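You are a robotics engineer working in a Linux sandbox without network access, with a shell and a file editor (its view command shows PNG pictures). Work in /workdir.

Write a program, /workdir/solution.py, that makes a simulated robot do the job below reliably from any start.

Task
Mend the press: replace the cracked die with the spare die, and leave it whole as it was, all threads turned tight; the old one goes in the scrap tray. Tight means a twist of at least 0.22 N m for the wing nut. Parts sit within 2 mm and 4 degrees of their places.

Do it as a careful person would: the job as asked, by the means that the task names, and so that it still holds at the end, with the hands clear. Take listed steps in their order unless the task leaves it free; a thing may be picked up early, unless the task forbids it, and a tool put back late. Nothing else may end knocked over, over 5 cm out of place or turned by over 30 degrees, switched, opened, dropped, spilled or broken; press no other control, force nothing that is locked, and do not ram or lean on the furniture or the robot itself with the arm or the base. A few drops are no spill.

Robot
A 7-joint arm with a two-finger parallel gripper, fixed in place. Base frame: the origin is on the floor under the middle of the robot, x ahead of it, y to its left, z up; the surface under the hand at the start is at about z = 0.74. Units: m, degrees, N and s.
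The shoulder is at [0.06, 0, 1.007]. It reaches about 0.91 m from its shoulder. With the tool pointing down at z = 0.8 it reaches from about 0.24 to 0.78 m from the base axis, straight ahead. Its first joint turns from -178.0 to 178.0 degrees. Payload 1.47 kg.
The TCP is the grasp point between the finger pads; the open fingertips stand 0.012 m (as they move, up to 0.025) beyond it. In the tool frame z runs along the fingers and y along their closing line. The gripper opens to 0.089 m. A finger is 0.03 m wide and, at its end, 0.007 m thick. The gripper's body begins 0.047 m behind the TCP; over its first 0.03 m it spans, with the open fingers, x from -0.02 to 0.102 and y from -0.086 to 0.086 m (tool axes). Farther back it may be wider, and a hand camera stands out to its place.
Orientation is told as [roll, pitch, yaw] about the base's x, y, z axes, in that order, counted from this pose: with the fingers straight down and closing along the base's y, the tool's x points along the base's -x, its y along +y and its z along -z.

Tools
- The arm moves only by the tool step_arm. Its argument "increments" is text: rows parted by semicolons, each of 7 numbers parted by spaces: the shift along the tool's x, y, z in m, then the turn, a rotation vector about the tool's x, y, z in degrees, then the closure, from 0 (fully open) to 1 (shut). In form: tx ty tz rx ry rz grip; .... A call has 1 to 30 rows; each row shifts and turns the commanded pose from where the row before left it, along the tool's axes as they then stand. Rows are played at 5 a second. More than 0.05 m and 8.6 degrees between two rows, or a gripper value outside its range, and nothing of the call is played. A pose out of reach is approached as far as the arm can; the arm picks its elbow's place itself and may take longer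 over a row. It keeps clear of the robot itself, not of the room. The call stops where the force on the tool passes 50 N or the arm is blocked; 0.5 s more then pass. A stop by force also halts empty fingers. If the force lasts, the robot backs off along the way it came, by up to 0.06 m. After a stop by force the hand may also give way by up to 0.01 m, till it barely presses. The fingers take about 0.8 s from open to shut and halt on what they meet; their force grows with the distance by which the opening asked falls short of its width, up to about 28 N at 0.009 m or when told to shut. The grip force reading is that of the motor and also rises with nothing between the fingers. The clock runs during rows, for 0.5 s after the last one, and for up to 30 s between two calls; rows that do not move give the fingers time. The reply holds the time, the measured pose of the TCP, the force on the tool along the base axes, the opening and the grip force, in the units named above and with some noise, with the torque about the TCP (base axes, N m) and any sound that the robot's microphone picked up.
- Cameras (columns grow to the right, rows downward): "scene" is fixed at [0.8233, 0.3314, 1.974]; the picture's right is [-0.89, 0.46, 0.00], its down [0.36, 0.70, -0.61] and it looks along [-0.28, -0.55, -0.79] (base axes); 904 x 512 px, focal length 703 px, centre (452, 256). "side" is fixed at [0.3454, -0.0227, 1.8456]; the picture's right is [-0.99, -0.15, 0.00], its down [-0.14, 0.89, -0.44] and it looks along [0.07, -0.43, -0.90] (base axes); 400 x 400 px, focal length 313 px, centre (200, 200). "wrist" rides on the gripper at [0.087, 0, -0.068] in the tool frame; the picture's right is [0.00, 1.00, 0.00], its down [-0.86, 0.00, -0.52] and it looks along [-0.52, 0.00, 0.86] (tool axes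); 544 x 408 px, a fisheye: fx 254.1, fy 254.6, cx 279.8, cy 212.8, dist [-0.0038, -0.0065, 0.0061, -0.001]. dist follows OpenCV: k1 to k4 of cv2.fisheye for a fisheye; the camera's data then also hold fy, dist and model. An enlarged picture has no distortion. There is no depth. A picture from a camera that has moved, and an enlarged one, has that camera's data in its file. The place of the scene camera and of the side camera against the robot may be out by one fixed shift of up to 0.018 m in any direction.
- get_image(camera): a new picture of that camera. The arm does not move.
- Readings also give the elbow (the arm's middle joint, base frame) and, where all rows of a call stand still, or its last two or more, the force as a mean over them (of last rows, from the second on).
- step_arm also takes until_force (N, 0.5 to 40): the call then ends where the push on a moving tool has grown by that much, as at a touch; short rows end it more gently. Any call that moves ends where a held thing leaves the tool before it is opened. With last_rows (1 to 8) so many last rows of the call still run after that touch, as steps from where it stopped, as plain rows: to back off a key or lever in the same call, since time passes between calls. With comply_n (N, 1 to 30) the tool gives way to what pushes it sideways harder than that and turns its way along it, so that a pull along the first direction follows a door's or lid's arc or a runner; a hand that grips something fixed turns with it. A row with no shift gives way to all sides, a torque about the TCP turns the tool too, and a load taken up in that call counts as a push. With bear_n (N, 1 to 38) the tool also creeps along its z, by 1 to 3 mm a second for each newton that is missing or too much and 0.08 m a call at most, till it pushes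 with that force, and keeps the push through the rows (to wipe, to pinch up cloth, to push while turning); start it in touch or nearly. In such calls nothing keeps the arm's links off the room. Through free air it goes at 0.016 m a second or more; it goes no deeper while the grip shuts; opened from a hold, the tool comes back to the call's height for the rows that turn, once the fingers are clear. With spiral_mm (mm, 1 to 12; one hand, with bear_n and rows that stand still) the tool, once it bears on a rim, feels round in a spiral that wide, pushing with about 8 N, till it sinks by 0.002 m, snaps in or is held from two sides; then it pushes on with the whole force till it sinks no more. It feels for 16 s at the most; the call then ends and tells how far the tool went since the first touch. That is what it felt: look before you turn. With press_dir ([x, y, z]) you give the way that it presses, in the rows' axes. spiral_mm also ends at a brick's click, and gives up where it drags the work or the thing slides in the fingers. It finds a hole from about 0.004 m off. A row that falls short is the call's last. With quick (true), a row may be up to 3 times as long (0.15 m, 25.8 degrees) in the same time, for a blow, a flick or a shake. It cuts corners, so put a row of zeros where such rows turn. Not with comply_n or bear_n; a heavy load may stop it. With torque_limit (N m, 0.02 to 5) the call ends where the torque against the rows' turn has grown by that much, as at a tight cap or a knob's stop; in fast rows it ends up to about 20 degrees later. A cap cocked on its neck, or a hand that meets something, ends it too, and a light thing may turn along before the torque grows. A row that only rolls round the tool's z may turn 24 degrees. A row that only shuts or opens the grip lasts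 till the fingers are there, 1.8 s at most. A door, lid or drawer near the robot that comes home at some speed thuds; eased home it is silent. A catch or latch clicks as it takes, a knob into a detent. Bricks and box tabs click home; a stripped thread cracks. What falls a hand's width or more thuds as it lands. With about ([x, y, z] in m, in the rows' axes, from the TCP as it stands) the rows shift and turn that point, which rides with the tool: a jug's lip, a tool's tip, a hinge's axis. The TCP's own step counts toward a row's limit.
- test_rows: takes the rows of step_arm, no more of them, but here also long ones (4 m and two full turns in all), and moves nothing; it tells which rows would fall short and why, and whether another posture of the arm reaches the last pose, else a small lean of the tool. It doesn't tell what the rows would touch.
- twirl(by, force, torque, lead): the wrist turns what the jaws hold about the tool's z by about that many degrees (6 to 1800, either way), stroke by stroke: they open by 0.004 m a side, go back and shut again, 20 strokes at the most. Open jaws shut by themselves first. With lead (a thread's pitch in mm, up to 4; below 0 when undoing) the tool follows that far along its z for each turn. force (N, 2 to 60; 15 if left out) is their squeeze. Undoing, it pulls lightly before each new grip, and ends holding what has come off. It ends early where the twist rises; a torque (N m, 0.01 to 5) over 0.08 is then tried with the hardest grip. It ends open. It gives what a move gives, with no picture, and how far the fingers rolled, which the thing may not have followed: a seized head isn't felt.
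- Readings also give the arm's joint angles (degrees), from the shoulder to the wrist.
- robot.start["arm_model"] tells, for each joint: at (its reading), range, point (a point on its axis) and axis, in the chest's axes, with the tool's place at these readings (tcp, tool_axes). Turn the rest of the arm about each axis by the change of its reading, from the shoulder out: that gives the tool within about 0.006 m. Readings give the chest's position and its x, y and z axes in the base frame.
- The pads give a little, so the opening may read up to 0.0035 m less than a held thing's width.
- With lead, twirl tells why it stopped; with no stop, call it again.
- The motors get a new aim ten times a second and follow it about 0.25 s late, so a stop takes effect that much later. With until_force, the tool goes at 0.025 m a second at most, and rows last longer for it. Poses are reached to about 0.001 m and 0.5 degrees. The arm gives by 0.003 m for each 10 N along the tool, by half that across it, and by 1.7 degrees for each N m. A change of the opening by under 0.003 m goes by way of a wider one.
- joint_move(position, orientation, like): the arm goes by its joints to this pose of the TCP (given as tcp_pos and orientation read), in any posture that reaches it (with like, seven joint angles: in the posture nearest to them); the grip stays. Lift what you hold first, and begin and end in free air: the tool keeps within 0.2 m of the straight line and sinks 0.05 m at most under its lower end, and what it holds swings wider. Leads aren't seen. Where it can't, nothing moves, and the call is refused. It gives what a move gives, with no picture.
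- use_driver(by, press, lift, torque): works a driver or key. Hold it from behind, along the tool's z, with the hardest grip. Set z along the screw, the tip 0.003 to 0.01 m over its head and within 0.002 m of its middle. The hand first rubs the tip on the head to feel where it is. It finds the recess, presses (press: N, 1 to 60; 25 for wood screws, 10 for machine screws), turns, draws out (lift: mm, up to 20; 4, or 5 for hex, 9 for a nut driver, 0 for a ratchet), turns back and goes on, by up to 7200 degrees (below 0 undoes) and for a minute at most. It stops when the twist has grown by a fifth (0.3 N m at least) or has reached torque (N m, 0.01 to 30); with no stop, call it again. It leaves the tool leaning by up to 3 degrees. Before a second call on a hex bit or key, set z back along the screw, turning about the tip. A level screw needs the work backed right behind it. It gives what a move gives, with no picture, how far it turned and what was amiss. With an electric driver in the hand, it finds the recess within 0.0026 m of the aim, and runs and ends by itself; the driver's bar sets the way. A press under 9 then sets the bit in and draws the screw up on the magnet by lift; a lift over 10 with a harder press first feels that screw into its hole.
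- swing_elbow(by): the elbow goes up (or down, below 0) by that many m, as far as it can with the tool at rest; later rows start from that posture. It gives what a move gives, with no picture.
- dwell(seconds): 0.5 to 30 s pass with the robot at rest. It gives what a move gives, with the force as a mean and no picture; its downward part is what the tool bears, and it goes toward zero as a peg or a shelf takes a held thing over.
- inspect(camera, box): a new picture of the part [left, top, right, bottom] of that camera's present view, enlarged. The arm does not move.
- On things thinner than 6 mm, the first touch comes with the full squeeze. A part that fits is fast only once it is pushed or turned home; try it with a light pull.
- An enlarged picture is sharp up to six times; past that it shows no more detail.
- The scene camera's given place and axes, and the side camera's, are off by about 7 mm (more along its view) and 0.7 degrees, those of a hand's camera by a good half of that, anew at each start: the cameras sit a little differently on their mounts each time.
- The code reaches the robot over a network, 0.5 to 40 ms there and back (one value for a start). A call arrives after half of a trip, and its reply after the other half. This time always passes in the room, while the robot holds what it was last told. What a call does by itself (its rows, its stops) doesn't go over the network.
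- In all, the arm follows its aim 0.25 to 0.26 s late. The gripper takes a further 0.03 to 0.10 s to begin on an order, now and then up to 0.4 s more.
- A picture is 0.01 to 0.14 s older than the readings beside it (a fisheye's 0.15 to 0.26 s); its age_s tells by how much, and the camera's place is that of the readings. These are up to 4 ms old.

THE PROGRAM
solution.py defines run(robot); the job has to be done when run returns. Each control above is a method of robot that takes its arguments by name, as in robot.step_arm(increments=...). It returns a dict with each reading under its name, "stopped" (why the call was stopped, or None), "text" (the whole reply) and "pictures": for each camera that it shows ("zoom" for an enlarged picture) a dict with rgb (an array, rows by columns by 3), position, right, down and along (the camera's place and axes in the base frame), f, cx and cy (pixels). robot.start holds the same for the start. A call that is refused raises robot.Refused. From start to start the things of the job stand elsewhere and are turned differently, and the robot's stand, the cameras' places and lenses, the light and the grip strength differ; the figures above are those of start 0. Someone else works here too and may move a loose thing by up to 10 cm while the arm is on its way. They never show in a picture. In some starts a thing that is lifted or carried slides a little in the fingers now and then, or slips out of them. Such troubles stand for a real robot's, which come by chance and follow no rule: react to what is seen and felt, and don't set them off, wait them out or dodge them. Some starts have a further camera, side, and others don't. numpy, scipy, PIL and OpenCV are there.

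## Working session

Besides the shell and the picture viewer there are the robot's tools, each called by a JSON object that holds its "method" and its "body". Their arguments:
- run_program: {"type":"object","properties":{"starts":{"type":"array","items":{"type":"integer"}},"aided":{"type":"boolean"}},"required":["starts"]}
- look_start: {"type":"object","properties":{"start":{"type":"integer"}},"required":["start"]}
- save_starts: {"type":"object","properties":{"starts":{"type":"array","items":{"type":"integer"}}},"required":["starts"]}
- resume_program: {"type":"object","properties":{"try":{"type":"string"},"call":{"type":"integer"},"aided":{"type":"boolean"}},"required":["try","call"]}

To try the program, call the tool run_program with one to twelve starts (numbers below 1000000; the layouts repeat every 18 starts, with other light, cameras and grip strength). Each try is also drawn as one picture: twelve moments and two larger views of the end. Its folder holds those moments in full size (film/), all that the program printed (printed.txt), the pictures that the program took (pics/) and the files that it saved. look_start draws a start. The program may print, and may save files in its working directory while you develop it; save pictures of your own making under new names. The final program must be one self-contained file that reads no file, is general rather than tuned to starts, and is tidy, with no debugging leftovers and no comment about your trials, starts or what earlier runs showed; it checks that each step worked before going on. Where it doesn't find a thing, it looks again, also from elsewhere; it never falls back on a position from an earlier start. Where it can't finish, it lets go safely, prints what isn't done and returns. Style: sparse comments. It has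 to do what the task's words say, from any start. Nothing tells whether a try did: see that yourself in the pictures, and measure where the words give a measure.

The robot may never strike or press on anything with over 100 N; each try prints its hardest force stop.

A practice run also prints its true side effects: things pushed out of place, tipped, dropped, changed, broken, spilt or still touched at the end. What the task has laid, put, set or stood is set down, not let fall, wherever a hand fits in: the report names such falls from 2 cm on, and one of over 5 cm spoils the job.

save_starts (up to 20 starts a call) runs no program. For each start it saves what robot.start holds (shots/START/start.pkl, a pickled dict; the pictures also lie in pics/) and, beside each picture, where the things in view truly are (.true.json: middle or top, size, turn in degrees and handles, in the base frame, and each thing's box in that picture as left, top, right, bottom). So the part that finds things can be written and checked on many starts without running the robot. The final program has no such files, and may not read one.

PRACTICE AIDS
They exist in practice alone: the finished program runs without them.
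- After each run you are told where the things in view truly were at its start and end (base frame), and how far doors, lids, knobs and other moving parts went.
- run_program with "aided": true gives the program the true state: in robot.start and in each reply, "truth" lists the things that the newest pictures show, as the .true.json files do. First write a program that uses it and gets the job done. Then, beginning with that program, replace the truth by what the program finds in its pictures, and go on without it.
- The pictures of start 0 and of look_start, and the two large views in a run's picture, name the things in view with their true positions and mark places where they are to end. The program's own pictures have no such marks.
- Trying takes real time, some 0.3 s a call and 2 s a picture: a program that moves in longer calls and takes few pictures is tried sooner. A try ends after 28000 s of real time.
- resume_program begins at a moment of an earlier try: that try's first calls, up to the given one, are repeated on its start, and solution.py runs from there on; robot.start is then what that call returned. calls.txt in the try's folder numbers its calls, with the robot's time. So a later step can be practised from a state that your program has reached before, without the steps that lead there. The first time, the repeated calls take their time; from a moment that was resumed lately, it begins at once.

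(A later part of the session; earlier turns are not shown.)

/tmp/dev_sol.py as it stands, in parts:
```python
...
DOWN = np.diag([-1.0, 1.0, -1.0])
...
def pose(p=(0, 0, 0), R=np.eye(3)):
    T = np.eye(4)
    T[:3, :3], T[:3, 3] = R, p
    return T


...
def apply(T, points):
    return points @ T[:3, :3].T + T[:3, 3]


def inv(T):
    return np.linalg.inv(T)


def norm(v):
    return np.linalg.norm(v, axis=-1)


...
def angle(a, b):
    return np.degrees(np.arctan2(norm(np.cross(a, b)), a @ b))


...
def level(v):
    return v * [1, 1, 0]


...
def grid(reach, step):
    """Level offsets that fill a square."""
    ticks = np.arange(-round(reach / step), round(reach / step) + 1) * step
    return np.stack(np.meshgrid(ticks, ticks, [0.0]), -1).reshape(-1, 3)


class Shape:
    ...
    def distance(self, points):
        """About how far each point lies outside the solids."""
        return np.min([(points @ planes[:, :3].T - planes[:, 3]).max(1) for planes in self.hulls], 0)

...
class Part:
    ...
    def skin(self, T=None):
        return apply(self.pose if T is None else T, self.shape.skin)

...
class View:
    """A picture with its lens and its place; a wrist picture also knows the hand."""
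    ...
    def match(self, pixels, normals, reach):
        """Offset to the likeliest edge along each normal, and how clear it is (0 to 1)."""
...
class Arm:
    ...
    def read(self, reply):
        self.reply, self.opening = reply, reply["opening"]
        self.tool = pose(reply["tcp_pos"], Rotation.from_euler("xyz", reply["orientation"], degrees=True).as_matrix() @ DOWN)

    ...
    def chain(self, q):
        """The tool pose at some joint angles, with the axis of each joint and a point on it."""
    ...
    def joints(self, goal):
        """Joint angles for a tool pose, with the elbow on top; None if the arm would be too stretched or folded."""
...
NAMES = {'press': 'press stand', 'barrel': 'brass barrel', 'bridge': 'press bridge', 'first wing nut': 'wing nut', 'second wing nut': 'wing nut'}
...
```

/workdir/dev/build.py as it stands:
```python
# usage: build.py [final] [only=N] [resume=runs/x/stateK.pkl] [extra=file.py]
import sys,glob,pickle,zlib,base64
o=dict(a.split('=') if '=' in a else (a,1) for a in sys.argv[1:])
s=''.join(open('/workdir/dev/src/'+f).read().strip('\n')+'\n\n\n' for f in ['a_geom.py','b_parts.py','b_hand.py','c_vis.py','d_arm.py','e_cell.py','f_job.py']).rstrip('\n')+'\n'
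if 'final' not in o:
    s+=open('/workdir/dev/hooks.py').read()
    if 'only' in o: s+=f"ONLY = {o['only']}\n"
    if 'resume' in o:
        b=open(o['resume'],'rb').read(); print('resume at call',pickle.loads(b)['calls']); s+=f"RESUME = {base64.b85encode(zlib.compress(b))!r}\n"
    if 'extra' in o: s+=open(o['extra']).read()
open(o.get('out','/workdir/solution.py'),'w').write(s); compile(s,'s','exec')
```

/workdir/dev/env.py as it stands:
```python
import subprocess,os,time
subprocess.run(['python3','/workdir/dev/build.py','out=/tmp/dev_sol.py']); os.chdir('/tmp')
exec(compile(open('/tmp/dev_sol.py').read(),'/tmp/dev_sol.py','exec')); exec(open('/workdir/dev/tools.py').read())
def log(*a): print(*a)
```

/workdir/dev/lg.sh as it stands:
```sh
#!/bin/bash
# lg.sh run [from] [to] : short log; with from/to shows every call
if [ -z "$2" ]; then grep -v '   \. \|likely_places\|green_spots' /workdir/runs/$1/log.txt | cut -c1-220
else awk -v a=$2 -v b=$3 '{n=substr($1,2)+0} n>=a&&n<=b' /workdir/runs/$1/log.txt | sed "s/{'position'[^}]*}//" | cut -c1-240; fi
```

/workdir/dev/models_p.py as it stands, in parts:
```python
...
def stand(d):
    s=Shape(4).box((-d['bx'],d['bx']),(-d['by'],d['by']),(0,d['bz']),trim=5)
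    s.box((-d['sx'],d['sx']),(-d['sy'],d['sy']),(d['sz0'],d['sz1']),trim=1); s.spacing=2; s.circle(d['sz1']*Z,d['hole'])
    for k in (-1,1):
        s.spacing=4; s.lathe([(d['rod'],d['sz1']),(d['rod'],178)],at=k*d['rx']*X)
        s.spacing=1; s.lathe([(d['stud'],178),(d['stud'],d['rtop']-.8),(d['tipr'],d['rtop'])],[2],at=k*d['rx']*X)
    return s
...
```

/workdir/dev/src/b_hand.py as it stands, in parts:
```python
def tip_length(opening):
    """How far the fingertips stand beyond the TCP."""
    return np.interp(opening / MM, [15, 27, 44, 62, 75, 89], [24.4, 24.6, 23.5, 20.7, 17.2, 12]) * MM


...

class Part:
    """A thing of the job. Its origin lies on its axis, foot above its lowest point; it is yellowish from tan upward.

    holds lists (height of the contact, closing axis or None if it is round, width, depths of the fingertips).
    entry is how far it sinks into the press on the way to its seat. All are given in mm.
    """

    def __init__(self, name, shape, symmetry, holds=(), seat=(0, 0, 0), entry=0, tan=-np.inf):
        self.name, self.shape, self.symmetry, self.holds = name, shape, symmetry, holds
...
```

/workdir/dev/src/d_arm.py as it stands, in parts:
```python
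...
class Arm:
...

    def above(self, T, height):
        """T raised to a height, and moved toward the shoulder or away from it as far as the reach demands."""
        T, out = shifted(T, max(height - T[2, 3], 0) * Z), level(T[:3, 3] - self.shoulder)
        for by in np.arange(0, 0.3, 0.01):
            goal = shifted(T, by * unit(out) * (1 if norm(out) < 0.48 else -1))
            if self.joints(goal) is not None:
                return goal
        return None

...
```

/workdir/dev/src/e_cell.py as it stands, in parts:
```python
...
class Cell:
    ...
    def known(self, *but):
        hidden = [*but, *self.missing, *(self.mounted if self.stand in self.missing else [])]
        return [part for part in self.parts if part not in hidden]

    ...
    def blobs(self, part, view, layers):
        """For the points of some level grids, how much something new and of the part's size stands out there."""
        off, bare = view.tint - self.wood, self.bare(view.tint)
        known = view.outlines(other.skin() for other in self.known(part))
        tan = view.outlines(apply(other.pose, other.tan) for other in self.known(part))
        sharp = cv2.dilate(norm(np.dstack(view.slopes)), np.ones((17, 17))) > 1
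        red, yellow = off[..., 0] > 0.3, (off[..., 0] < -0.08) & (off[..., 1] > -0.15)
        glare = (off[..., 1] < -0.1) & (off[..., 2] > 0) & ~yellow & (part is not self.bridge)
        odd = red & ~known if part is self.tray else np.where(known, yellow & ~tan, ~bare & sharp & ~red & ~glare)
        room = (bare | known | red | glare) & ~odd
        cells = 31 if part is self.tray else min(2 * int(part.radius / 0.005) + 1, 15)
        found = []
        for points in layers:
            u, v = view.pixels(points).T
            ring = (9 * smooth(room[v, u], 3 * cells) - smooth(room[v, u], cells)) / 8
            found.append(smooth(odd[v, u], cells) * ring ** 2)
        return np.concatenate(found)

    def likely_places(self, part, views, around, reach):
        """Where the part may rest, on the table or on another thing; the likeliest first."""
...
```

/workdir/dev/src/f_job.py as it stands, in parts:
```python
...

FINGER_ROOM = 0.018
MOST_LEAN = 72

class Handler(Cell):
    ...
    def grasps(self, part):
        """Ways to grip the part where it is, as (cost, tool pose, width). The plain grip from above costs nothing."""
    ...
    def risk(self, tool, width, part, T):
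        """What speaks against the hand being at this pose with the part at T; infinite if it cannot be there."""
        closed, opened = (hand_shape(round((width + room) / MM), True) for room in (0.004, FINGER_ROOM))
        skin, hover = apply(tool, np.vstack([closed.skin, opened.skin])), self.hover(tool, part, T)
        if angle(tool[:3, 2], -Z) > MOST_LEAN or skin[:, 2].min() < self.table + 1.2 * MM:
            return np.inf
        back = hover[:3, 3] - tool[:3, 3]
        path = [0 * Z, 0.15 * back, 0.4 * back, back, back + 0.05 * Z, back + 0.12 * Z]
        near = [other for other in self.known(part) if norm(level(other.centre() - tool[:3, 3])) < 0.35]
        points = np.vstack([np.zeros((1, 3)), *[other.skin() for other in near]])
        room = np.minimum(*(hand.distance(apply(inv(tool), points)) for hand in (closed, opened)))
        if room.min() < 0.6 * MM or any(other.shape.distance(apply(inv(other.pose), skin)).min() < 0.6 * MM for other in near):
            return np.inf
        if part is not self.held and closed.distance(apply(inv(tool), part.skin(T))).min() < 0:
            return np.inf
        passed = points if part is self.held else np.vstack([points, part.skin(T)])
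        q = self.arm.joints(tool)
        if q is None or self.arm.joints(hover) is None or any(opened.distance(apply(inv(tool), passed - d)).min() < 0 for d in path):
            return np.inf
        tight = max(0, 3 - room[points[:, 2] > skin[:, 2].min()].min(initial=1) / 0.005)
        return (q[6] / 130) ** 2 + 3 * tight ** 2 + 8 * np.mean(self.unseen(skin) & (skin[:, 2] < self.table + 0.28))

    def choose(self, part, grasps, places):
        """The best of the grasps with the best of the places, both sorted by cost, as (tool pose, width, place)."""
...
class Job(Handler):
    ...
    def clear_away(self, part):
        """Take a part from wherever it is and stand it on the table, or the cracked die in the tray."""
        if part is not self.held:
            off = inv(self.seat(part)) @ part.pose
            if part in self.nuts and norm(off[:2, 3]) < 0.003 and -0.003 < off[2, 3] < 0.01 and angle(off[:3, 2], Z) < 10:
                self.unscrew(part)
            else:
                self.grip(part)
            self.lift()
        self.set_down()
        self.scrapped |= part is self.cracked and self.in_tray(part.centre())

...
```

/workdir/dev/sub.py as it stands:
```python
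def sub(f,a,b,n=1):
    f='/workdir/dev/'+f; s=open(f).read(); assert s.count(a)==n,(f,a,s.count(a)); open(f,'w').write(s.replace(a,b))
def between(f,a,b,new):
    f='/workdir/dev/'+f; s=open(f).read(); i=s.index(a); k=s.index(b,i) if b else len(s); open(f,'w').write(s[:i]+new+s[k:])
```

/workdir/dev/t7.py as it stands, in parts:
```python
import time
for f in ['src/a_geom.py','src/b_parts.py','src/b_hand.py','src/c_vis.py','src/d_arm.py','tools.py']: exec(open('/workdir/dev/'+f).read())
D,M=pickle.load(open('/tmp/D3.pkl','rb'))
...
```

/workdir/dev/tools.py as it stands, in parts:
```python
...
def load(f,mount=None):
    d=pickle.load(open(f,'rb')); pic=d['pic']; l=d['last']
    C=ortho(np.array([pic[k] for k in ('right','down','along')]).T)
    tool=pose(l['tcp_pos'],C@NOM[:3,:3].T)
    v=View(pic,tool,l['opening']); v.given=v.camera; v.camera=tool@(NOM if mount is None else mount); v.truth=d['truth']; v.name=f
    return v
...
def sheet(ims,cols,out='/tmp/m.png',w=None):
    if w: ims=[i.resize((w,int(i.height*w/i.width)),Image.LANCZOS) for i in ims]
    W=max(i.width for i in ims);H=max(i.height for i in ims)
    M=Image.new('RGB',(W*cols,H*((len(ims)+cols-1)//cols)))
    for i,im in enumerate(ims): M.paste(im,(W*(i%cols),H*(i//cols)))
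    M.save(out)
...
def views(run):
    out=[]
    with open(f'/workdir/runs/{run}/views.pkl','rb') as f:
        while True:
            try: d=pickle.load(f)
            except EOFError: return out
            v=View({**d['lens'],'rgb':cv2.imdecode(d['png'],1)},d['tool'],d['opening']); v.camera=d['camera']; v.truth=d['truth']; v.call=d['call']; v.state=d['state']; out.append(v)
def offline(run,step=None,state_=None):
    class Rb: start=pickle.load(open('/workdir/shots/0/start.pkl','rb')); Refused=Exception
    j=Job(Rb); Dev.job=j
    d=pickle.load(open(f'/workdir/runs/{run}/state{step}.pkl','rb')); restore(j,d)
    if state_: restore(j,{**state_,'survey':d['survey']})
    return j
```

```bash
cd /workdir/runs; ../dev/lg.sh 028_start140 | awk '/===== 13/{f=1} f' | grep -v 'settle\|twist\|recognise' | cut -c1-200 | head -30; echo; ../dev/lg.sh 028_start145 152 162 | cut -c1-200; ../dev/lg.sh 028_start145 | awk '/^\[5[6-9][0-9]/||/^\[6[0-3][0-9]/' | cut -c1-230 | head -32
```

```text
[411 722] ===== 13 put_on second wing nut
[411 722] choose second wing nut None (0.0s) []
[411 722] choose second wing nut (17, 'lean', 20, 'w', 0.004, 'tcp', array([ 7.15,  0.  , 37.64]), array([ 598.79, -520.27,  740.  ]), -163, 0) (0.2s) []
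[416 729] sight second wing nut True [ 598.57 -520.8   750.85] yaw -162.6 tilt 0.0 | err [ 0.57  0.2  -0.15] yaw 0.4 truetilt 0 (0.1s) [0.7]
[418 733] TROUBLE put_on the second wing nut is not where it should be < put_on grip lose
[420 737] ===== 14 find second wing nut
[440 768] find second wing nut [ 598.81 -520.06  750.85] yaw -162.8 tilt 0.0 | err [ 0.81  0.94 -0.15] yaw 0.2 truetilt 0 (22.2s) [0.72 0.73 0.73 0.73 0.44 0.73 0.73 0.45]
[440 768] ===== 15 put_on second wing nut
[440 768] choose second wing nut None (0.0s) []
[440 768] choose second wing nut (17, 'lean', 20, 'w', 0.004, 'tcp', array([ 7.15, -0.  , 37.64]), array([ 598.81, -520.06,  740.  ]), -163, 0) (0.2s) []
[445 796] sight second wing nut True [ 598.35 -519.66  750.85] yaw -162.7 tilt 0.0 | err [ 0.35  1.34 -0.15] yaw 0.3 truetilt 0 (0.1s) [0.65]
[447 799] TROUBLE put_on the second wing nut is not where it should be < put_on grip lose
[449 804] ===== 16 find second wing nut
[469 834] find second wing nut [ 598.68 -520.02  750.85] yaw -162.9 tilt 0.0 | err [ 0.68  0.98 -0.15] yaw 0.1 truetilt 0 (19.8s) [0.72 0.72 0.72 0.71 0.48 0.73 0.45 0.71]
[469 834] ===== 17 put_on second wing nut
[469 834] choose second wing nut None (0.0s) []
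[469 834] choose second wing nut (17, 'lean', 20, 'w', 0.004, 'tcp', array([ 7.15,  0.  , 37.64]), array([ 598.68, -520.02,  740.  ]), -163, 0) (0.2s) []
[474 859] sight second wing nut True [ 598.27 -520.07  750.85] yaw -162.6 tilt 0.0 | err [ 0.27  0.93 -0.15] yaw 0.4 truetilt 0 (0.1s) [0.65]
[476 863] TROUBLE put_on the second wing nut is not where it should be < put_on grip lose
[478 867] ===== 18 find second wing nut
[498 898] find second wing nut [ 598.76 -520.11  750.85] yaw -163.2 tilt 0.0 | err [ 0.76  0.89 -0.15] yaw -0.2 truetilt 0 (21.0s) [0.73 0.73 0.73 0.73 0.73 0.44 0.72 0.46]
[498 898] ===== 19 put_on second wing nut
[498 898] choose second wing nut None (0.0s) []
[498 898] choose second wing nut (17, 'lean', 20, 'w', 0.004, 'tcp', array([ 7.15,  0.  , 37.64]), array([ 598.76, -520.11,  740.  ]), -163, 0) (0.2s) []
[503 924] sight second wing nut True [ 598.6  -520.85  750.85] yaw -162.6 tilt 0.0 | err [ 0.6   0.15 -0.15] yaw 0.4 truetilt 0 (0.1s) [0.7]
[505 928] TROUBLE put_on the second wing nut is not where it should be < put_on grip lose
[507 932] ===== 20 find second wing nut
[527 964] find second wing nut [ 598.69 -519.91  750.85] yaw -162.9 tilt 0.0 | err [ 0.69  1.09 -0.15] yaw 0.1 truetilt 0 (20.0s) [0.71 0.71 0.72 0.71 0.46 0.72 0.71 0.45]
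[527 964] ===== 21 put_on second wing nut
[527 964] choose second wing nut None (0.0s) []

[152 268] find second wing nut [ 475.5  -487.46  933.36] yaw -119.9 tilt 50.4 | err [ 0.5  -0.46 -0.64] yaw 0.1 truetilt 50 (15.9s) [0.48 0.43 0.43 0.49 0.33 0.51 0.37 0.34]
[152 268] ===== 6 clear_away second wing nut
[152 268] choose second wing nut (-116, 'lean', 10, 'w', 0.004, 'tcp', array([-12.46,  -0.  ,  38.34]), array([ 478.87, -479.82,  926.44]), -120, 50) (0.8s) []
[153 286]    . step_ 2  [0.4279, -0.4457, 1.1491] [-0.1, -0.1, 11.9] F [-0.11, -0.16, 0.07] M [0.02, -0.04, 0.0] op 0.0222 j -6.0 116.3  
[154 288]    . joint 1  [0.477, -0.4933, 1.0416] [3.2, 10.1, 64.3] F [0.0, -0.4, 0.0] M [-0.01, 0.08, -0.03] op 0.0222 j -1.9 69.6  
[155 289]    . step_ 3  [0.4774, -0.4936, 1.0062] [3.0, 9.9, 64.2] F [-0.1, 0.2, 0.5] M [0.0, -0.02, -0.04] op 0.0222 j 1.3 71.7  
[156 289] sight second wing nut True [ 474.82 -487.38  933.95] yaw -120.1 tilt 50.0 | err [-0.18 -0.38 -0.05] yaw -0.1 truetilt 50 (0.1s) [0.71]
[157 290]    . step_ 2  [0.4757, -0.494, 1.0074] [2.9, 10.2, 63.7] F [1.1, -0.1, 0.0] M [0.01, -0.02, -0.01] op 0.0222 j 1.1 72.1  
[158 292]    . step_ 10 {'until_force': 5} [0.4694, -0.4996, 0.9609] [2.9, 10.3, 63.7] F [0.4, 0.4, 0.3] M [0.03, 0.03, -0.02] op 0.0222 j 0.6 72.6  
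[159 293]    . step_ 2  [0.4705, -0.4997, 0.9611] [2.9, 10.2, 63.8] F [-0.6, 0.1, -0.6] M [-0.01, 0.01, 0.02] op 0.0222 j 0.6 72.6  
[159 293] settle [ 0.3  -0.04 -0.04] [ 0.08 -0.1  -0.04] (0.0s) []
[160 294]    . step_ 2  [0.4705, -0.4998, 0.9612] [2.9, 10.2, 63.8] F [0.2, -0.21, -0.19] M [-0.03, -0.01, 0.02] op 0.0 j 0.6 72.6  
[161 296]    . step_ 2  [0.4705, -0.4998, 0.9612] [2.9, 10.2, 63.8] F [0.0, -0.33, 0.25] M [-0.02, 0.02, 0.01] op 0.0218 j 0.6 72.6  
[161 296] TROUBLE clear_away the second wing nut is not where it should be < clear_away grip take_hold lose
[162 297]    . dwell 1 {'seconds': 1} [0.4704, -0.4998, 0.9612] [2.9, 10.2, 63.8] F [0.09, -0.29, -0.08] M [0.0, 0.03, 0.03] op 0.0218 j 0.6 72.6  
[560 1016]       SLID second wing nut [-0.59 -0.13  2.55] [0.481, -0.473, 0.938] 0
[561 1016] sight_held second wing nut True [ 480.08 -473.96  940.34] yaw 46.4 tilt 0.4 | err [-0.92 -0.96  2.34] yaw 1.4 truetilt 0 inhand [ 0.25 -0.41 39.41] [ -0.32   0.3  -57.3 ] (0.1s) [0.49 0.61]
[561 1016] sight press True [ 438.05 -517.1   835.5 ] yaw 44.9 tilt 0.0 | err [ 0.05 -1.1  -0.5 ] yaw -0.1 truetilt 0 (0.0s) [0.73]
[563 1018]       SLID second wing nut [-0.99  0.37  2.34] [0.481, -0.474, 0.938] 1
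[563 1018] settle [-0.07  0.02  0.09] [-0.37 -0.05  0.04] (0.0s) []
[564 1020]       SLID second wing nut [-0.79  0.22  2.34] [0.481, -0.474, 0.936] 1
[565 1021]       SLID second wing nut [-0.91  0.58  1.84] [0.481, -0.474, 0.939] 1
[566 1022]       SLID second wing nut [-1.28  0.82  2.04] [0.481, -0.474, 0.939] 1
[567 1023]       SLID second wing nut [-1.21  0.38  2.05] [0.481, -0.474, 0.938] 2
[567 1023] settle [ 0.16 -0.07 -0.3 ] [ 0.27 -0.13  0.04] (0.0s) []
[568 1024]       SLID second wing nut [-1.28  0.3   2.45] [0.481, -0.474, 0.936] 1
[569 1025]       SLID second wing nut [-1.29  0.36  1.55] [0.481, -0.474, 0.939] 1
[570 1026]       SLID second wing nut [-0.99  1.07  2.35] [0.481, -0.474, 0.938] 1
[570 1026] settle [ 0.11 -0.25 -0.1 ] [-0.01  0.16  0.04] (0.0s) []
[571 1027]       SLID second wing nut [-0.92  0.97  2.15] [0.481, -0.474, 0.937] 3
[572 1028]       SLID second wing nut [-1.61  1.    1.85] [0.482, -0.474, 0.939] 3
[573 1029]       SLID second wing nut [-1.06  0.33  1.94] [0.482, -0.474, 0.939] 3
[574 1030]       SLID second wing nut [-1.1   0.64  1.95] [0.481, -0.473, 0.939] 2
[575 1031]       SLID second wing nut [-1.12  0.66  1.95] [0.481, -0.473, 0.939] 2
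[576 1032]       SLID second wing nut [-1.12  0.66  1.95] [0.481, -0.473, 0.939] 2
[576 1032] settle [-0.4  0.  -0.2] [ 0.2  -0.06  0.04] (0.0s) []
[578 1034]       SLID second wing nut [-1.03  0.51  2.45] [0.481, -0.473, 0.938] 1
[579 1034]       SLID second wing nut [-1.13  0.14  2.15] [0.481, -0.473, 0.939] 1
[580 1035]       SLID second wing nut [-0.55  0.84  2.25] [0.48, -0.473, 0.939] 1
[580 1035] settle [-0.06  0.29  0.4 ] [ 0.13 -0.13  0.04] (0.0s) []
[581 1036]       SLID second wing nut [-0.83  0.79  2.25] [0.48, -0.473, 0.936] 0
[582 1037]       SLID second wing nut [-0.83  0.82  2.34] [0.48, -0.473, 0.937] 1
[583 1037] sight_held second wing nut True [ 480.32 -473.82  939.1 ] yaw 45.0 tilt 6.2 | err [ 0.32 -0.82  2.1 ] yaw 1.0 truetilt 1 inhand [ 0.85 -0.42 39.59] [ -6.21   0.52 -56.96] (0.3s) [0.51 0.6  0.   0.48 0.   0.44 
[583 1037] sight press True [ 438.07 -517.05  835.5 ] yaw 45.0 tilt 0.0 | err [ 0.07 -1.05 -0.5 ] yaw -0.0 truetilt 0 (0.0s) [0.75]
[584 1038]       SLID second wing nut [-0.82  0.59  1.9 ] [0.48, -0.473, 0.958] 1
[589 1045] settle [-0.64 -0.67  0.05] [ 0.11  0.13 -0.35] (0.0s) []
[592 1047] settle [ 0.32 -0.04  0.  ] [0.11 0.14 0.15] (0.0s) []
```

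```bash
cd /workdir/runs; ../dev/lg.sh 028_start140 412 420 | cut -c1-200; grep -h "likely_places\|recognise" 028_start138/log.txt | awk '{n=substr($1,2)+0} n>260&&n<370' | cut -c1-170; cd /workdir/dev; cat > /tmp/a.py <<'E'
exec(open('/workdir/dev/env.py').read())
V=views('028_start140')
vs=[v for v in V if 415<v.call<432]
V2=views('028_start138'); w=[v for v in V2 if 266<v.call<278]
print([v.call for v in vs],[v.call for v in w]); print([t for v in V for t in v.truth if t['name']=='leaflet'][:1])
sheet([Image.fromarray(v.rgb) for v in vs[1:4]+w[:3]],3,w=460)
E
python3 /tmp/a.py
```

```text
[412 723]    . step_ 2  [0.3953, -0.4872, 0.9894] [-0.1, -0.1, 74.5] F [-0.05, -0.1, -0.11] M [0.0, -0.01, 0.0] op 0.022 j -8.8 47.7  
[413 724]    . step_ 2  [0.3949, -0.4879, 1.0414] [-0.1, -0.1, 74.5] F [0.3, -0.5, -0.8] M [-0.01, -0.01, 0.05] op 0.022 j -9.2 47.7  
[414 727]    . joint 1  [0.5445, -0.4904, 1.0431] [-0.1, 19.8, -162.6] F [0.0, -0.2, 0.4] M [-0.04, 0.0, 0.02] op 0.022 j 1.4 -69.6  
[415 729]    . step_ 9  [0.5792, -0.5268, 0.8135] [-0.1, 19.8, -162.7] F [-0.6, -0.3, -0.2] M [0.02, 0.03, 0.0] op 0.022 j 2.4 -75.9  
[416 729] sight second wing nut True [ 598.57 -520.8   750.85] yaw -162.6 tilt 0.0 | err [ 0.57  0.2  -0.15] yaw 0.4 truetilt 0 (0.1s) [0.7]
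[417 730]    . step_ 2  [0.5792, -0.5268, 0.8138] [-0.1, 19.8, -162.7] F [-0.2, -0.1, -0.5] M [-0.01, 0.01, -0.01] op 0.022 j 2.4 -75.9  
[418 733]    . step_ 8 {'until_force': 5} [0.5916, -0.5373, 0.802] [2.2, 20.5, -162.5] F [-0.4, -0.2, -0.3] M [0.0, -0.01, 0.01] op 0.022 j 2.5 -75.4 STOP stopped in row 8: the arm was blocked (hand o
[418 733] TROUBLE put_on the second wing nut is not where it should be < put_on grip lose
[419 735]    . dwell 1 {'seconds': 1} [0.5914, -0.5368, 0.8022] [2.2, 20.4, -162.5] F [-0.11, -0.2, 0.03] M [0.0, 0.01, 0.01] op 0.022 j 2.5 -75.4  
[420 737]    . step_ 11 {'until_force': 14} [0.5817, -0.5492, 0.8488] [4.4, 20.6, -162.6] F [0.4, -0.4, -0.7] M [-0.04, 0.01, -0.02] op 0.022 j 2.1 -75.1  
[420 737] ===== 14 find second wing nut
[275 453] likely_places spare die 3 [[0.709, -0.41, 0.752], [0.741, -0.378, 0.752], [0.737, -0.446, 0.752]] (3.6s) []
[284 471] recognise spare die [ 709.43 -409.59  751.9 ] 0.26 tilt 58 (11.7s) [0.16 0.15 0.16 0.17 0.17 0.15 0.13 0.14]
[293 496] recognise spare die [ 741.43 -377.59  751.9 ] 0.16 tilt 55 (11.8s) [0.19 0.18 0.19 0.2  0.21 0.19 0.2  0.21]
[302 522] recognise spare die [ 737.43 -445.59  751.9 ] 0.25 tilt 58 (10.7s) [0.14 0.18 0.16 0.16 0.15 0.16 0.14 0.13]
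[311 546] likely_places spare die 3 [[0.367, -0.454, 0.86], [0.443, -0.374, 0.872], [0.355, -0.478, 0.812]] (3.0s) []
[320 564] recognise spare die [ 366.96 -454.35  859.9 ] 0.19 tilt 89 (9.5s) [0.58 0.56 0.57 0.56 0.52 0.5  0.31 0.51]
[329 587] recognise spare die [ 442.96 -374.35  871.9 ] 0.24 tilt 66 (7.9s) [0.57 0.57 0.59 0.59 0.55 0.46 0.53 0.43]
[338 609] recognise spare die [ 354.96 -478.35  811.9 ] 0.36 tilt 101 (8.9s) [0.42 0.39 0.41 0.41 0.54 0.53 0.53 0.44]
[347 632] likely_places spare die 3 [[0.713, -0.414, 0.752], [0.745, -0.446, 0.752], [0.745, -0.382, 0.752]] (3.3s) []
[356 649] likely_places spare die 2 [[0.652, -0.306, 0.752], [0.46, -0.346, 0.932]] (3.5s) []
[365 667] recognise spare die [ 651.96 -305.85  751.9 ] 0.85 tilt 0 (1.6s) [0.85 0.85 0.72 0.72 0.85 0.85 0.72 0.51]
[416, 424, 427, 430] [269, 272, 275]
[{'name': 'leaflet', 'centre': [0.892, -0.404, 0.873], 'size': [0.42, 0.193, 0.265], 'yaw': -118.0, 'tilt': 0, 'foot_top_z': [0.74, 1.005]}]
```

View /tmp/m.png

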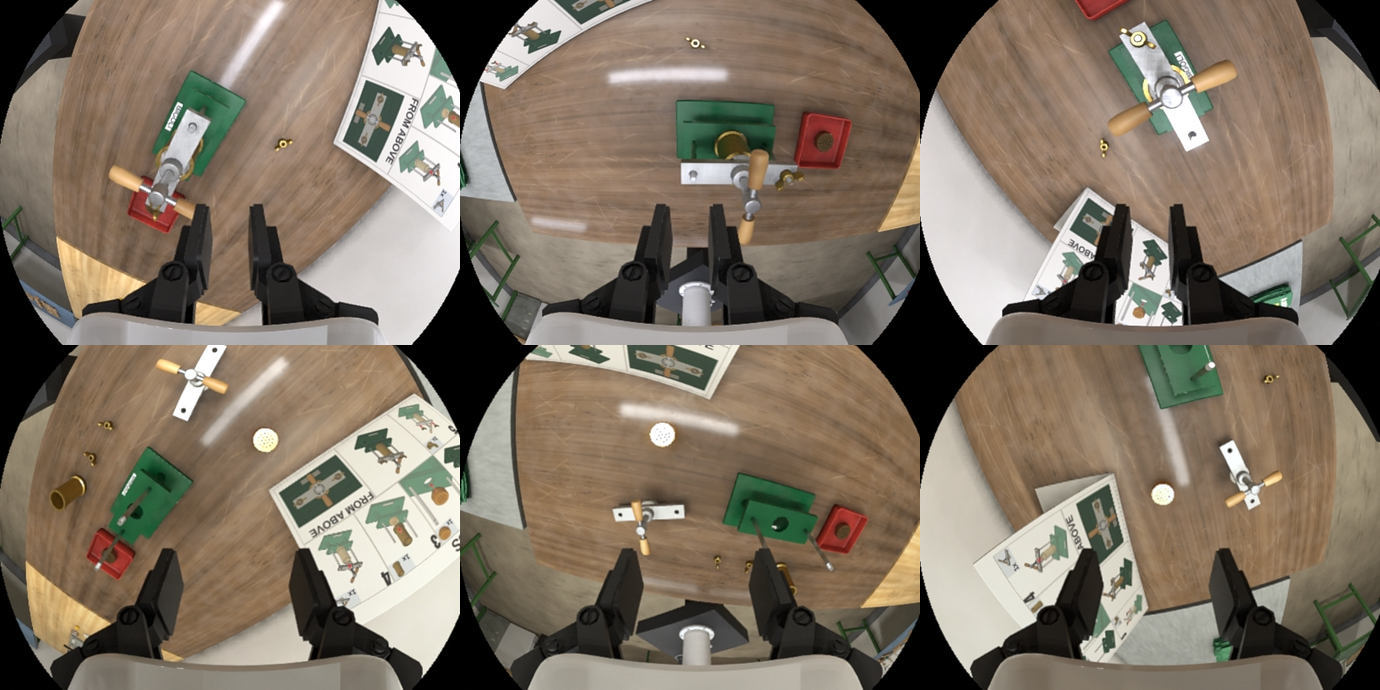

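```bash
cd /workdir/runs; grep -h "^\[418 " 028_start140/log.txt | head -1 | cut -c150-420; cd /workdir/dev; cat > /tmp/a.py <<'E'
exec(open('/workdir/dev/env.py').read())
j=offline('028_start140',13); a=j.arm
print(np.array(a.model['point'])*1000, np.array(a.model['axis']), a.model['at'])
T=pose([0.5916,-0.5373,0.802],Rotation.from_euler('xyz',[2.2,20.5,-162.5],degrees=True).as_matrix()@DOWN)
q=a.joints(T); tool,ax,pt=a.chain(q); print(q); print(pt*1000); print(ax)
P=np.vstack([p.skin() for p in j.mounted])
for name,A,B in (('4-5',pt[3],pt[4]),('5-6',pt[4],pt[5]),('6-7',pt[5],pt[6]),('axis5',pt[5]-0.3*ax[4],pt[5]+0.3*ax[4])):
    L=np.linspace(A,B,60); d=norm(L[:,None]-P); i,k=np.unravel_index(d.argmin(),d.shape); print(name,d.min()*1000,L[i]*1000,P[k]*1000)
E
python3 /tmp/a.py
```

```text
 STOP stopped in row 8: the arm was blocked (hand on something outside); the commanded pose is now the measured one 
[[  60.     0.     0. ]
 [  60.     0.     0. ]
 [  30.1   30.5  289.9]
 [  74.1    2.8  297.3]
 [ 349.  -166.9  434.9]
 [ 349.  -166.9  434.9]
 [ 413.4 -207.3  338. ]] [[ 0.    0.    1.  ]
 [ 0.71  0.7   0.  ]
 [-0.1   0.1   0.99]
 [ 0.54  0.84 -0.03]
 [ 0.83 -0.52  0.18]
 [ 0.53  0.85  0.  ]
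 [ 0.    0.   -1.  ]] [-45.58, -8.38, 13.23, 87.83, 1.97, 100.32, 147.85]
[-50.07  66.41   0.    44.93  20.87  60.12 -76.3 ]
[[  60.1     0.1  1007.2 ]
 [  60.1     0.1  1007.2 ]
 [ 232.44 -205.84 1124.47]
 [ 245.92 -221.91 1076.33]
 [ 468.71 -488.21 1023.88]
 [ 468.71 -488.21 1023.88]
 [ 539.51 -547.18  942.16]]
[[ 0.    0.    1.  ]
 [ 0.77  0.64  0.  ]
 [ 0.59 -0.7   0.4 ]
 [ 0.77  0.64 -0.  ]
 [ 0.6  -0.71 -0.36]
 [ 0.8   0.5   0.33]
 [ 0.35  0.07 -0.94]]
4-5 40.70751675673764 [ 464.93 -483.7  1024.77] [ 469.01 -475.77  985.05]
5-6 40.775857690280844 [ 468.71 -488.21 1023.88] [ 469.01 -475.77  985.05]
6-7 28.868108970846453 [ 485.51 -502.2  1004.49] [ 474.67 -485.67  983.45]
axis5 37.509804032966805 [ 477.83 -499.11 1018.33] [ 474.67 -485.67  983.45]
```

```bash
cd /workdir/dev; cat > bench_mk.py <<'E'
# collects likely_places cases (views, state, truth) from run logs -> /tmp/cases.pkl
exec(open('/workdir/dev/env.py').read())
import re
cases=[]
for run in sorted(os.path.basename(d) for d in glob.glob('/workdir/runs/0[2-9][5-9]_start*')+glob.glob('/workdir/runs/0[3-9][0-4]_start*')):
    if not os.path.exists(f'/workdir/runs/{run}/views.pkl'): continue
    raw=[]
    with open(f'/workdir/runs/{run}/views.pkl','rb') as f:
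        while True:
            try: raw.append(pickle.load(f))
            except EOFError: break
    step=0; n=0; last=None
    for l in open(f'/workdir/runs/{run}/log.txt'):
        m=re.match(r'\[(\d+) \d+\] ===== (\d+)',l)
        if m: step=int(m.group(2)); n=0
        m=re.match(r'\[(\d+) \d+\] likely_places (.*?) \d+ \[',l)
        if m and n<1:
            n+=1; c=int(m.group(1)); name=m.group(2)
            vs=[d for d in raw if d['call']<=c and d['lens'].get('model')=='fisheye'][-3:]
            st=pickle.load(open(f'/workdir/runs/{run}/state{step}.pkl','rb'))
            i={'scrap tray':1,'spare die':2,'cracked die':3,'barrel':4,'bridge':5,'first wing nut':6,'second wing nut':7}[name]
            lost=st['missing'].get(i)
            tn=NAMES.get(name,name)
            ts=[t for d in [x for x in raw if c-9<=x['call']<=c+12] for t in d['truth'] if t['name']==tn and 'centre' in t]
            if i>=6:
                other=st['poses'][13-i][:3,3]; ts=[t for t in ts if norm(np.array(t['centre'])-other)>0.02]
            if not ts: continue
            key=(name,tuple(np.round(ts[0]['centre'],2)))
            if key==last: continue
            last=key
            if lost is None: vs=None
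            else:
                for d in vs: d.pop('state',None)
            cases.append(dict(run=run,step=step,i=i,lost=lost,views=vs,true=np.array(ts[0]['centre']),tilt=ts[0]['tilt']))
pickle.dump(cases,open('/tmp/cases.pkl','wb')); print(len(cases),Counter(c['i'] for c in cases))
E
python3 bench_mk.py; nproc; cat > bench.py <<'E'
exec(open('/workdir/dev/env.py').read())
import sys,multiprocessing as mp
cv2.setNumThreads(1)
def log(*a): pass
if len(sys.argv)>1: exec(open(sys.argv[1]).read())
def one(c):
    j=offline(c['run'],c['step']); part=j.parts[c['i']]
    if c['views'] is None: vs=[v for v,_ in j.survey]; r=j.likely_places(part,vs,j.stand.pose[:3,3],0.35)
    else:
        vs=[]
        for d in c['views']:
            v=View({**d['lens'],'rgb':cv2.imdecode(d['png'],1)},d['tool'],d['opening']); v.camera=d['camera']; vs.append(v)
        r=j.likely_places(part,vs,c['lost'],0.15)
    hit=[k for k,p in enumerate(r) if norm(p-c['true'])<0.012+0.6*part.radius]
    return (hit[0] if hit else 9),len(r)
cases=pickle.load(open('/tmp/cases.pkl','rb'))
with mp.Pool() as p: R=p.map(one,cases,1)
print(Counter(r[0] for r in R))
for c,r in zip(cases,R):
    if r[0]: print(c['run'][-3:],c['step'],'part',c['i'],'rank',r,c['true'],c['tilt'],'far',c['lost'] is not None and round(norm(level(c['lost']-c['true'])),2))
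E
time OMP_NUM_THREADS=1 python3 bench.py
```

```text
163 Counter({2: 55, 1: 48, 7: 37, 5: 12, 6: 5, 4: 3, 3: 3})
2
Counter({0: 151, 9: 9, 1: 3})
103 2 part 2 rank (9, 3) [ 0.58 -0.27  0.75] 0 far False
128 4 part 7 rank (9, 3) [ 0.43 -0.06  0.75] 90 far 0.28
130 2 part 2 rank (1, 3) [ 0.51 -0.31  0.75] 0 far False
130 15 part 7 rank (1, 3) [ 0.16 -0.22  0.75] 90 far 0.24
133 14 part 5 rank (9, 3) [0.82 0.05 0.78] 66 far 0.28
134 10 part 4 rank (9, 3) [0.64 1.58 0.03] 91 far 1.98
135 7 part 4 rank (9, 3) [ 0.76 -0.67  0.77] 91 far 0.4
136 13 part 3 rank (9, 3) [ 0.75 -0.67  0.77] 90 far 0.3
138 9 part 2 rank (9, 3) [ 0.65 -0.31  0.75] 0 far 0.06
139 2 part 2 rank (9, 3) [ 0.58 -0.27  0.75] 0 far False
145 2 part 2 rank (9, 3) [ 0.62 -0.46  0.75] 0 far False
148 2 part 2 rank (1, 3) [ 0.51 -0.31  0.75] 0 far False
real	3m23.290s
user	6m14.989s
sys	0m18.716s
```

```bash
cd /workdir/dev; cat > /tmp/a.py <<'E'
exec(open('/workdir/dev/env.py').read())
cases=pickle.load(open('/tmp/cases.pkl','rb'))
ims=[]
for key in (('138',9),('103',2),('145',2),('111',4)):
    c=[c for c in cases if (c['run'][-3:],c['step'])==key][0]
    j=offline(c['run'],c['step'])
    if c['views'] is None: vs=[v for v,_ in j.survey]
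    else: vs=[View({**d['lens'],'rgb':cv2.imdecode(d['png'],1)},d['tool'],d['opening']) for d in c['views']]
    v=vs[0 if key[0]!='138' else 1]; off=v.tint-j.wood
    g=norm(np.dstack(v.slopes))
    glare=(off[...,1]<-0.1)&(off[...,2]>0)
    im=np.zeros_like(v.rgb); im[g>0.5]=(0,0,255); im[g>1]=(0,255,0); im[g>1.5]=(255,255,0); im[g>2]=(255,0,0); im[(g<0.5)&glare]=80
    ims+= [Image.fromarray(v.rgb),Image.fromarray(im)]
sheet(ims,4,w=400)
E
python3 /tmp/a.py
```

```text
(no output)
```

View /tmp/m.png

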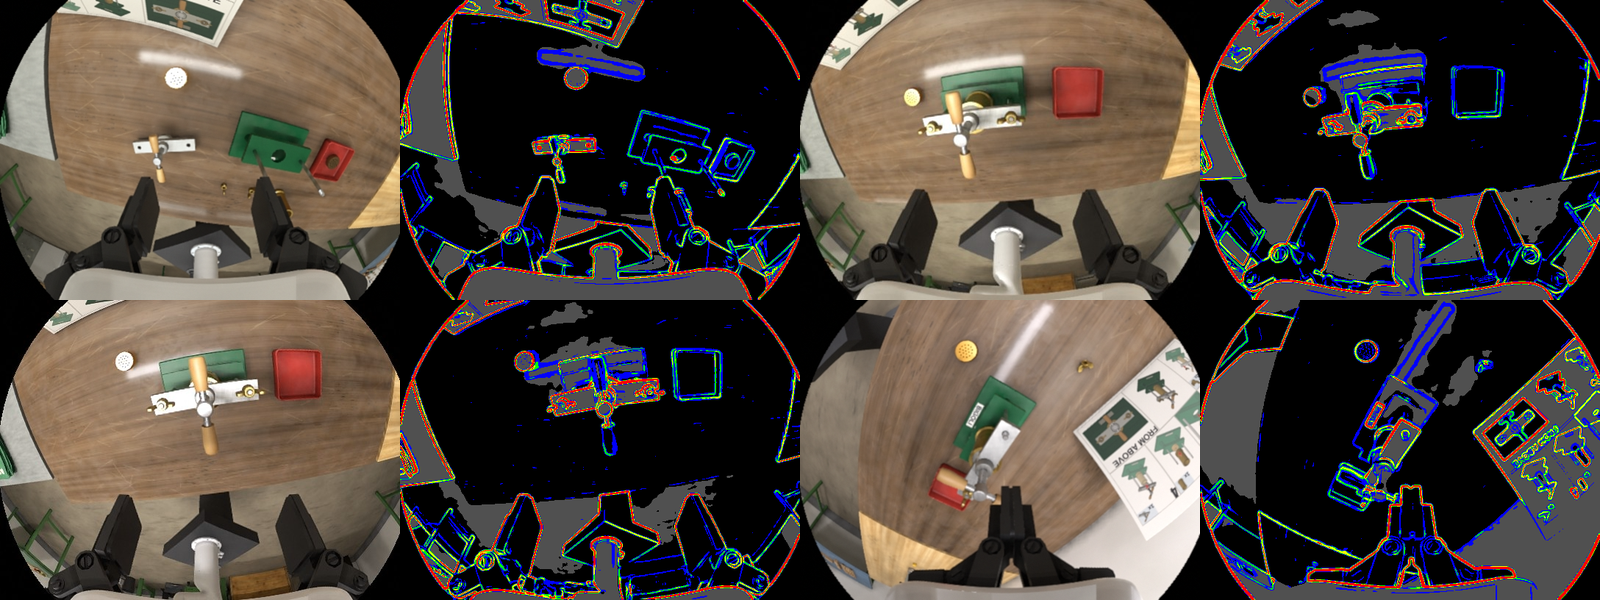

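```bash
cd /workdir/dev; cat > /tmp/e.py <<'E'
exec(open('sub.py').read())
between('src/e_cell.py','        sharp = cv2.dilate(norm(np.dstack(view.slopes))','        cells = 31 if','''        red, yellow, pale = off[..., 0] > 0.3, (off[..., 0] < -0.08) & (off[..., 1] > -0.15), off[..., 1] < -0.1
        sharp = cv2.dilate(norm(np.dstack(view.slopes)), np.ones((17, 17))) > 1 + 0.7 * pale  # glare has soft edges
        odd = red & ~known if part is self.tray else np.where(known, yellow & ~tan, ~bare & sharp & ~red)
        room = (bare | known | red) & ~odd
''')
sub('src/f_job.py','''        if part is not self.held and closed.distance(apply(inv(tool), part.skin(T))).min() < 0:
            return np.inf
''','''        if part is not self.held:
            pads = apply(inv(T) @ tool, pad_points(width))
            bite = min(np.sum(part.shape.distance(pad) < 0) for pad in pads)
            if bite < 2 or closed.distance(apply(inv(tool), part.skin(T))).min() < 0:
                return np.inf
''')
sub('src/f_job.py','''        tight = max(0, 3''','''        if norm(points[:, None] - self.arm.forearm(q)).min() < FOREARM_RADIUS:
            return np.inf
        tight = max(0, 3''')
sub('src/f_job.py','FINGER_ROOM = 0.018\n','FINGER_ROOM, FOREARM_RADIUS = 0.018, 0.065\n')
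sub('src/d_arm.py','''    def above(self, T, height):''','''    def forearm(self, q):
        """Points along the forearm and the wrist."""
        elbow, _, wrist, flange = self.chain(q)[2][3:]
        return np.vstack([np.linspace(elbow, wrist, 12), np.linspace(wrist, flange, 5)])

    def above(self, T, height):''')
sub('src/b_hand.py','''class Part:''','''def pad_points(width):
    """Points just inside a thing of this width, in front of each of the two pads."""
    face = grid(0.0135, 0.0015)[:, [0, 2, 1]] * [1, 0, 0.7] + (tip_length(width) - 0.0105) * Z
    return np.array([face + side * (width / 2 - 0.0015) * Y for side in (-1, 1)])


class Part:''')
E
python3 /tmp/e.py; cat > /tmp/a.py <<'E'
exec(open('/workdir/dev/env.py').read())
def log(*a): pass
def show(j,part):
    r=j.choose(part,j.grasps(part),[(0,part.pose)])
    if r is None: return print(part.name,None)
    pads=apply(inv(part.pose)@r[0],pad_points(r[1]))
    print(part.name,'tilt',round(angle(part.pose[:3,2],Z)),'lean',round(angle(r[0][:3,2],-Z)),'askew',round(angle(r[0][:3,2],-part.pose[:3,2])),r[1],[np.sum(part.shape.distance(p)<0) for p in pads], 'fore',round(norm(np.vstack([o.skin() for o in j.known(part)])[:,None]-j.arm.forearm(j.arm.joints(r[0]))).min(),3))
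j=offline('028_start145',6); show(j,j.nuts[1])
j=offline('028_start140',13); show(j,j.nuts[1])
j=offline('028_start140',9); show(j,j.nuts[1]); [show(j,p) for p in (j.spare,j.barrel,j.bridge,j.nuts[0])]
j=offline('028_start143',3); show(j,j.nuts[1])
import re
for run in ('027_start126','027_start127','027_start128','027_start132','027_start133','027_start134'):
    prev=None
    for l in open(f'/workdir/runs/{run}/log.txt'):
        m=re.match(r'\[(\d+) \d+\] ===== (\d+) (\S+) (.*)',l)
        if m:
            if prev=='find' and m.group(3)=='clear_away':
                j=offline(run,int(m.group(2))); p=[p for p in j.parts if p.name==m.group(4)][0]
                if angle(p.pose[:3,2],Z)>5: show(j,p)
                if run[-2:]=='32' and angle(p.pose[:3,2],Z)>130: break
            prev=m.group(3)
E
python3 /tmp/a.py; OMP_NUM_THREADS=1 python3 bench.py
```

```text
second wing nut tilt 50 lean 20 askew 70 0.004 [np.int64(5), np.int64(6)] fore 0.142
second wing nut tilt 0 lean 10 askew 10 0.0385 [np.int64(33), np.int64(33)] fore 0.069
second wing nut tilt 0 lean 20 askew 20 0.004 [np.int64(41), np.int64(41)] fore 0.098
spare die tilt 0 lean 0 askew 0 0.046 [np.int64(134), np.int64(134)] fore 0.088
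barrel tilt 0 lean 0 askew 0 0.051000000000000004 [np.int64(54), np.int64(54)] fore 0.177
bridge tilt 0 lean 0 askew 0 0.018000000000000002 [np.int64(80), np.int64(80)] fore 0.213
first wing nut tilt 0 lean 0 askew 0 0.004 [np.int64(36), np.int64(36)] fore 0.121
second wing nut tilt 0 lean 0 askew 0 0.004 [np.int64(36), np.int64(36)] fore 0.133
second wing nut tilt 92 lean 0 askew 92 0.0385 [np.int64(28), np.int64(14)] fore 0.08
second wing nut tilt 92 lean 0 askew 92 0.0385 [np.int64(28), np.int64(15)] fore 0.084
second wing nut tilt 91 lean 30 askew 61 0.0385 [np.int64(30), np.int64(7)] fore 0.153
second wing nut tilt 91 lean 20 askew 71 0.0385 [np.int64(25), np.int64(9)] fore 0.093
second wing nut tilt 90 lean 40 askew 50 0.0385 [np.int64(32), np.int64(8)] fore 0.178
second wing nut tilt 89 lean 40 askew 49 0.0385 [np.int64(7), np.int64(31)] fore 0.112
second wing nut tilt 123 lean 60 askew 63 0.0385 [np.int64(14), np.int64(14)] fore 0.166
second wing nut tilt 123 lean 60 askew 63 0.0385 [np.int64(14), np.int64(14)] fore 0.185
second wing nut tilt 123 lean 40 askew 83 0.0385 [np.int64(16), np.int64(16)] fore 0.092
second wing nut tilt 90 lean 40 askew 50 0.0385 [np.int64(9), np.int64(32)] fore 0.194
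second wing nut tilt 122 lean 60 askew 62 0.0385 [np.int64(14), np.int64(14)] fore 0.077
second wing nut tilt 123 lean 40 askew 83 0.0385 [np.int64(18), np.int64(18)] fore 0.116
bridge tilt 66 lean 22 askew 86 0.018000000000000002 [np.int64(96), np.int64(96)] fore 0.258
bridge tilt 66 lean 30 askew 37 0.018000000000000002 [np.int64(95), np.int64(94)] fore 0.26
bridge None
bridge tilt 135 lean 70 askew 65 0.03 [np.int64(169), np.int64(169)] fore 0.111
bridge tilt 67 lean 30 askew 37 0.018000000000000002 [np.int64(94), np.int64(95)] fore 0.133
bridge tilt 66 lean 22 askew 86 0.018000000000000002 [np.int64(97), np.int64(97)] fore 0.124
bridge tilt 66 lean 13 askew 56 0.018000000000000002 [np.int64(95), np.int64(95)] fore 0.157
barrel tilt 91 lean 40 askew 51 0.051000000000000004 [np.int64(58), np.int64(53)] fore 0.189
Counter({0: 156, 9: 5, 2: 1, 1: 1})
128 4 part 7 rank (9, 3) [ 0.43 -0.06  0.75] 90 far 0.28
130 15 part 7 rank (2, 3) [ 0.16 -0.22  0.75] 90 far 0.24
133 14 part 5 rank (9, 3) [0.82 0.05 0.78] 66 far 0.28
134 10 part 4 rank (9, 3) [0.64 1.58 0.03] 91 far 1.98
135 7 part 4 rank (9, 3) [ 0.76 -0.67  0.77] 91 far 0.4
136 13 part 3 rank (9, 3) [ 0.75 -0.67  0.77] 90 far 0.3
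140 4 part 7 rank (1, 3) [ 0.6  -0.52  0.75] 0 far 0.17
```

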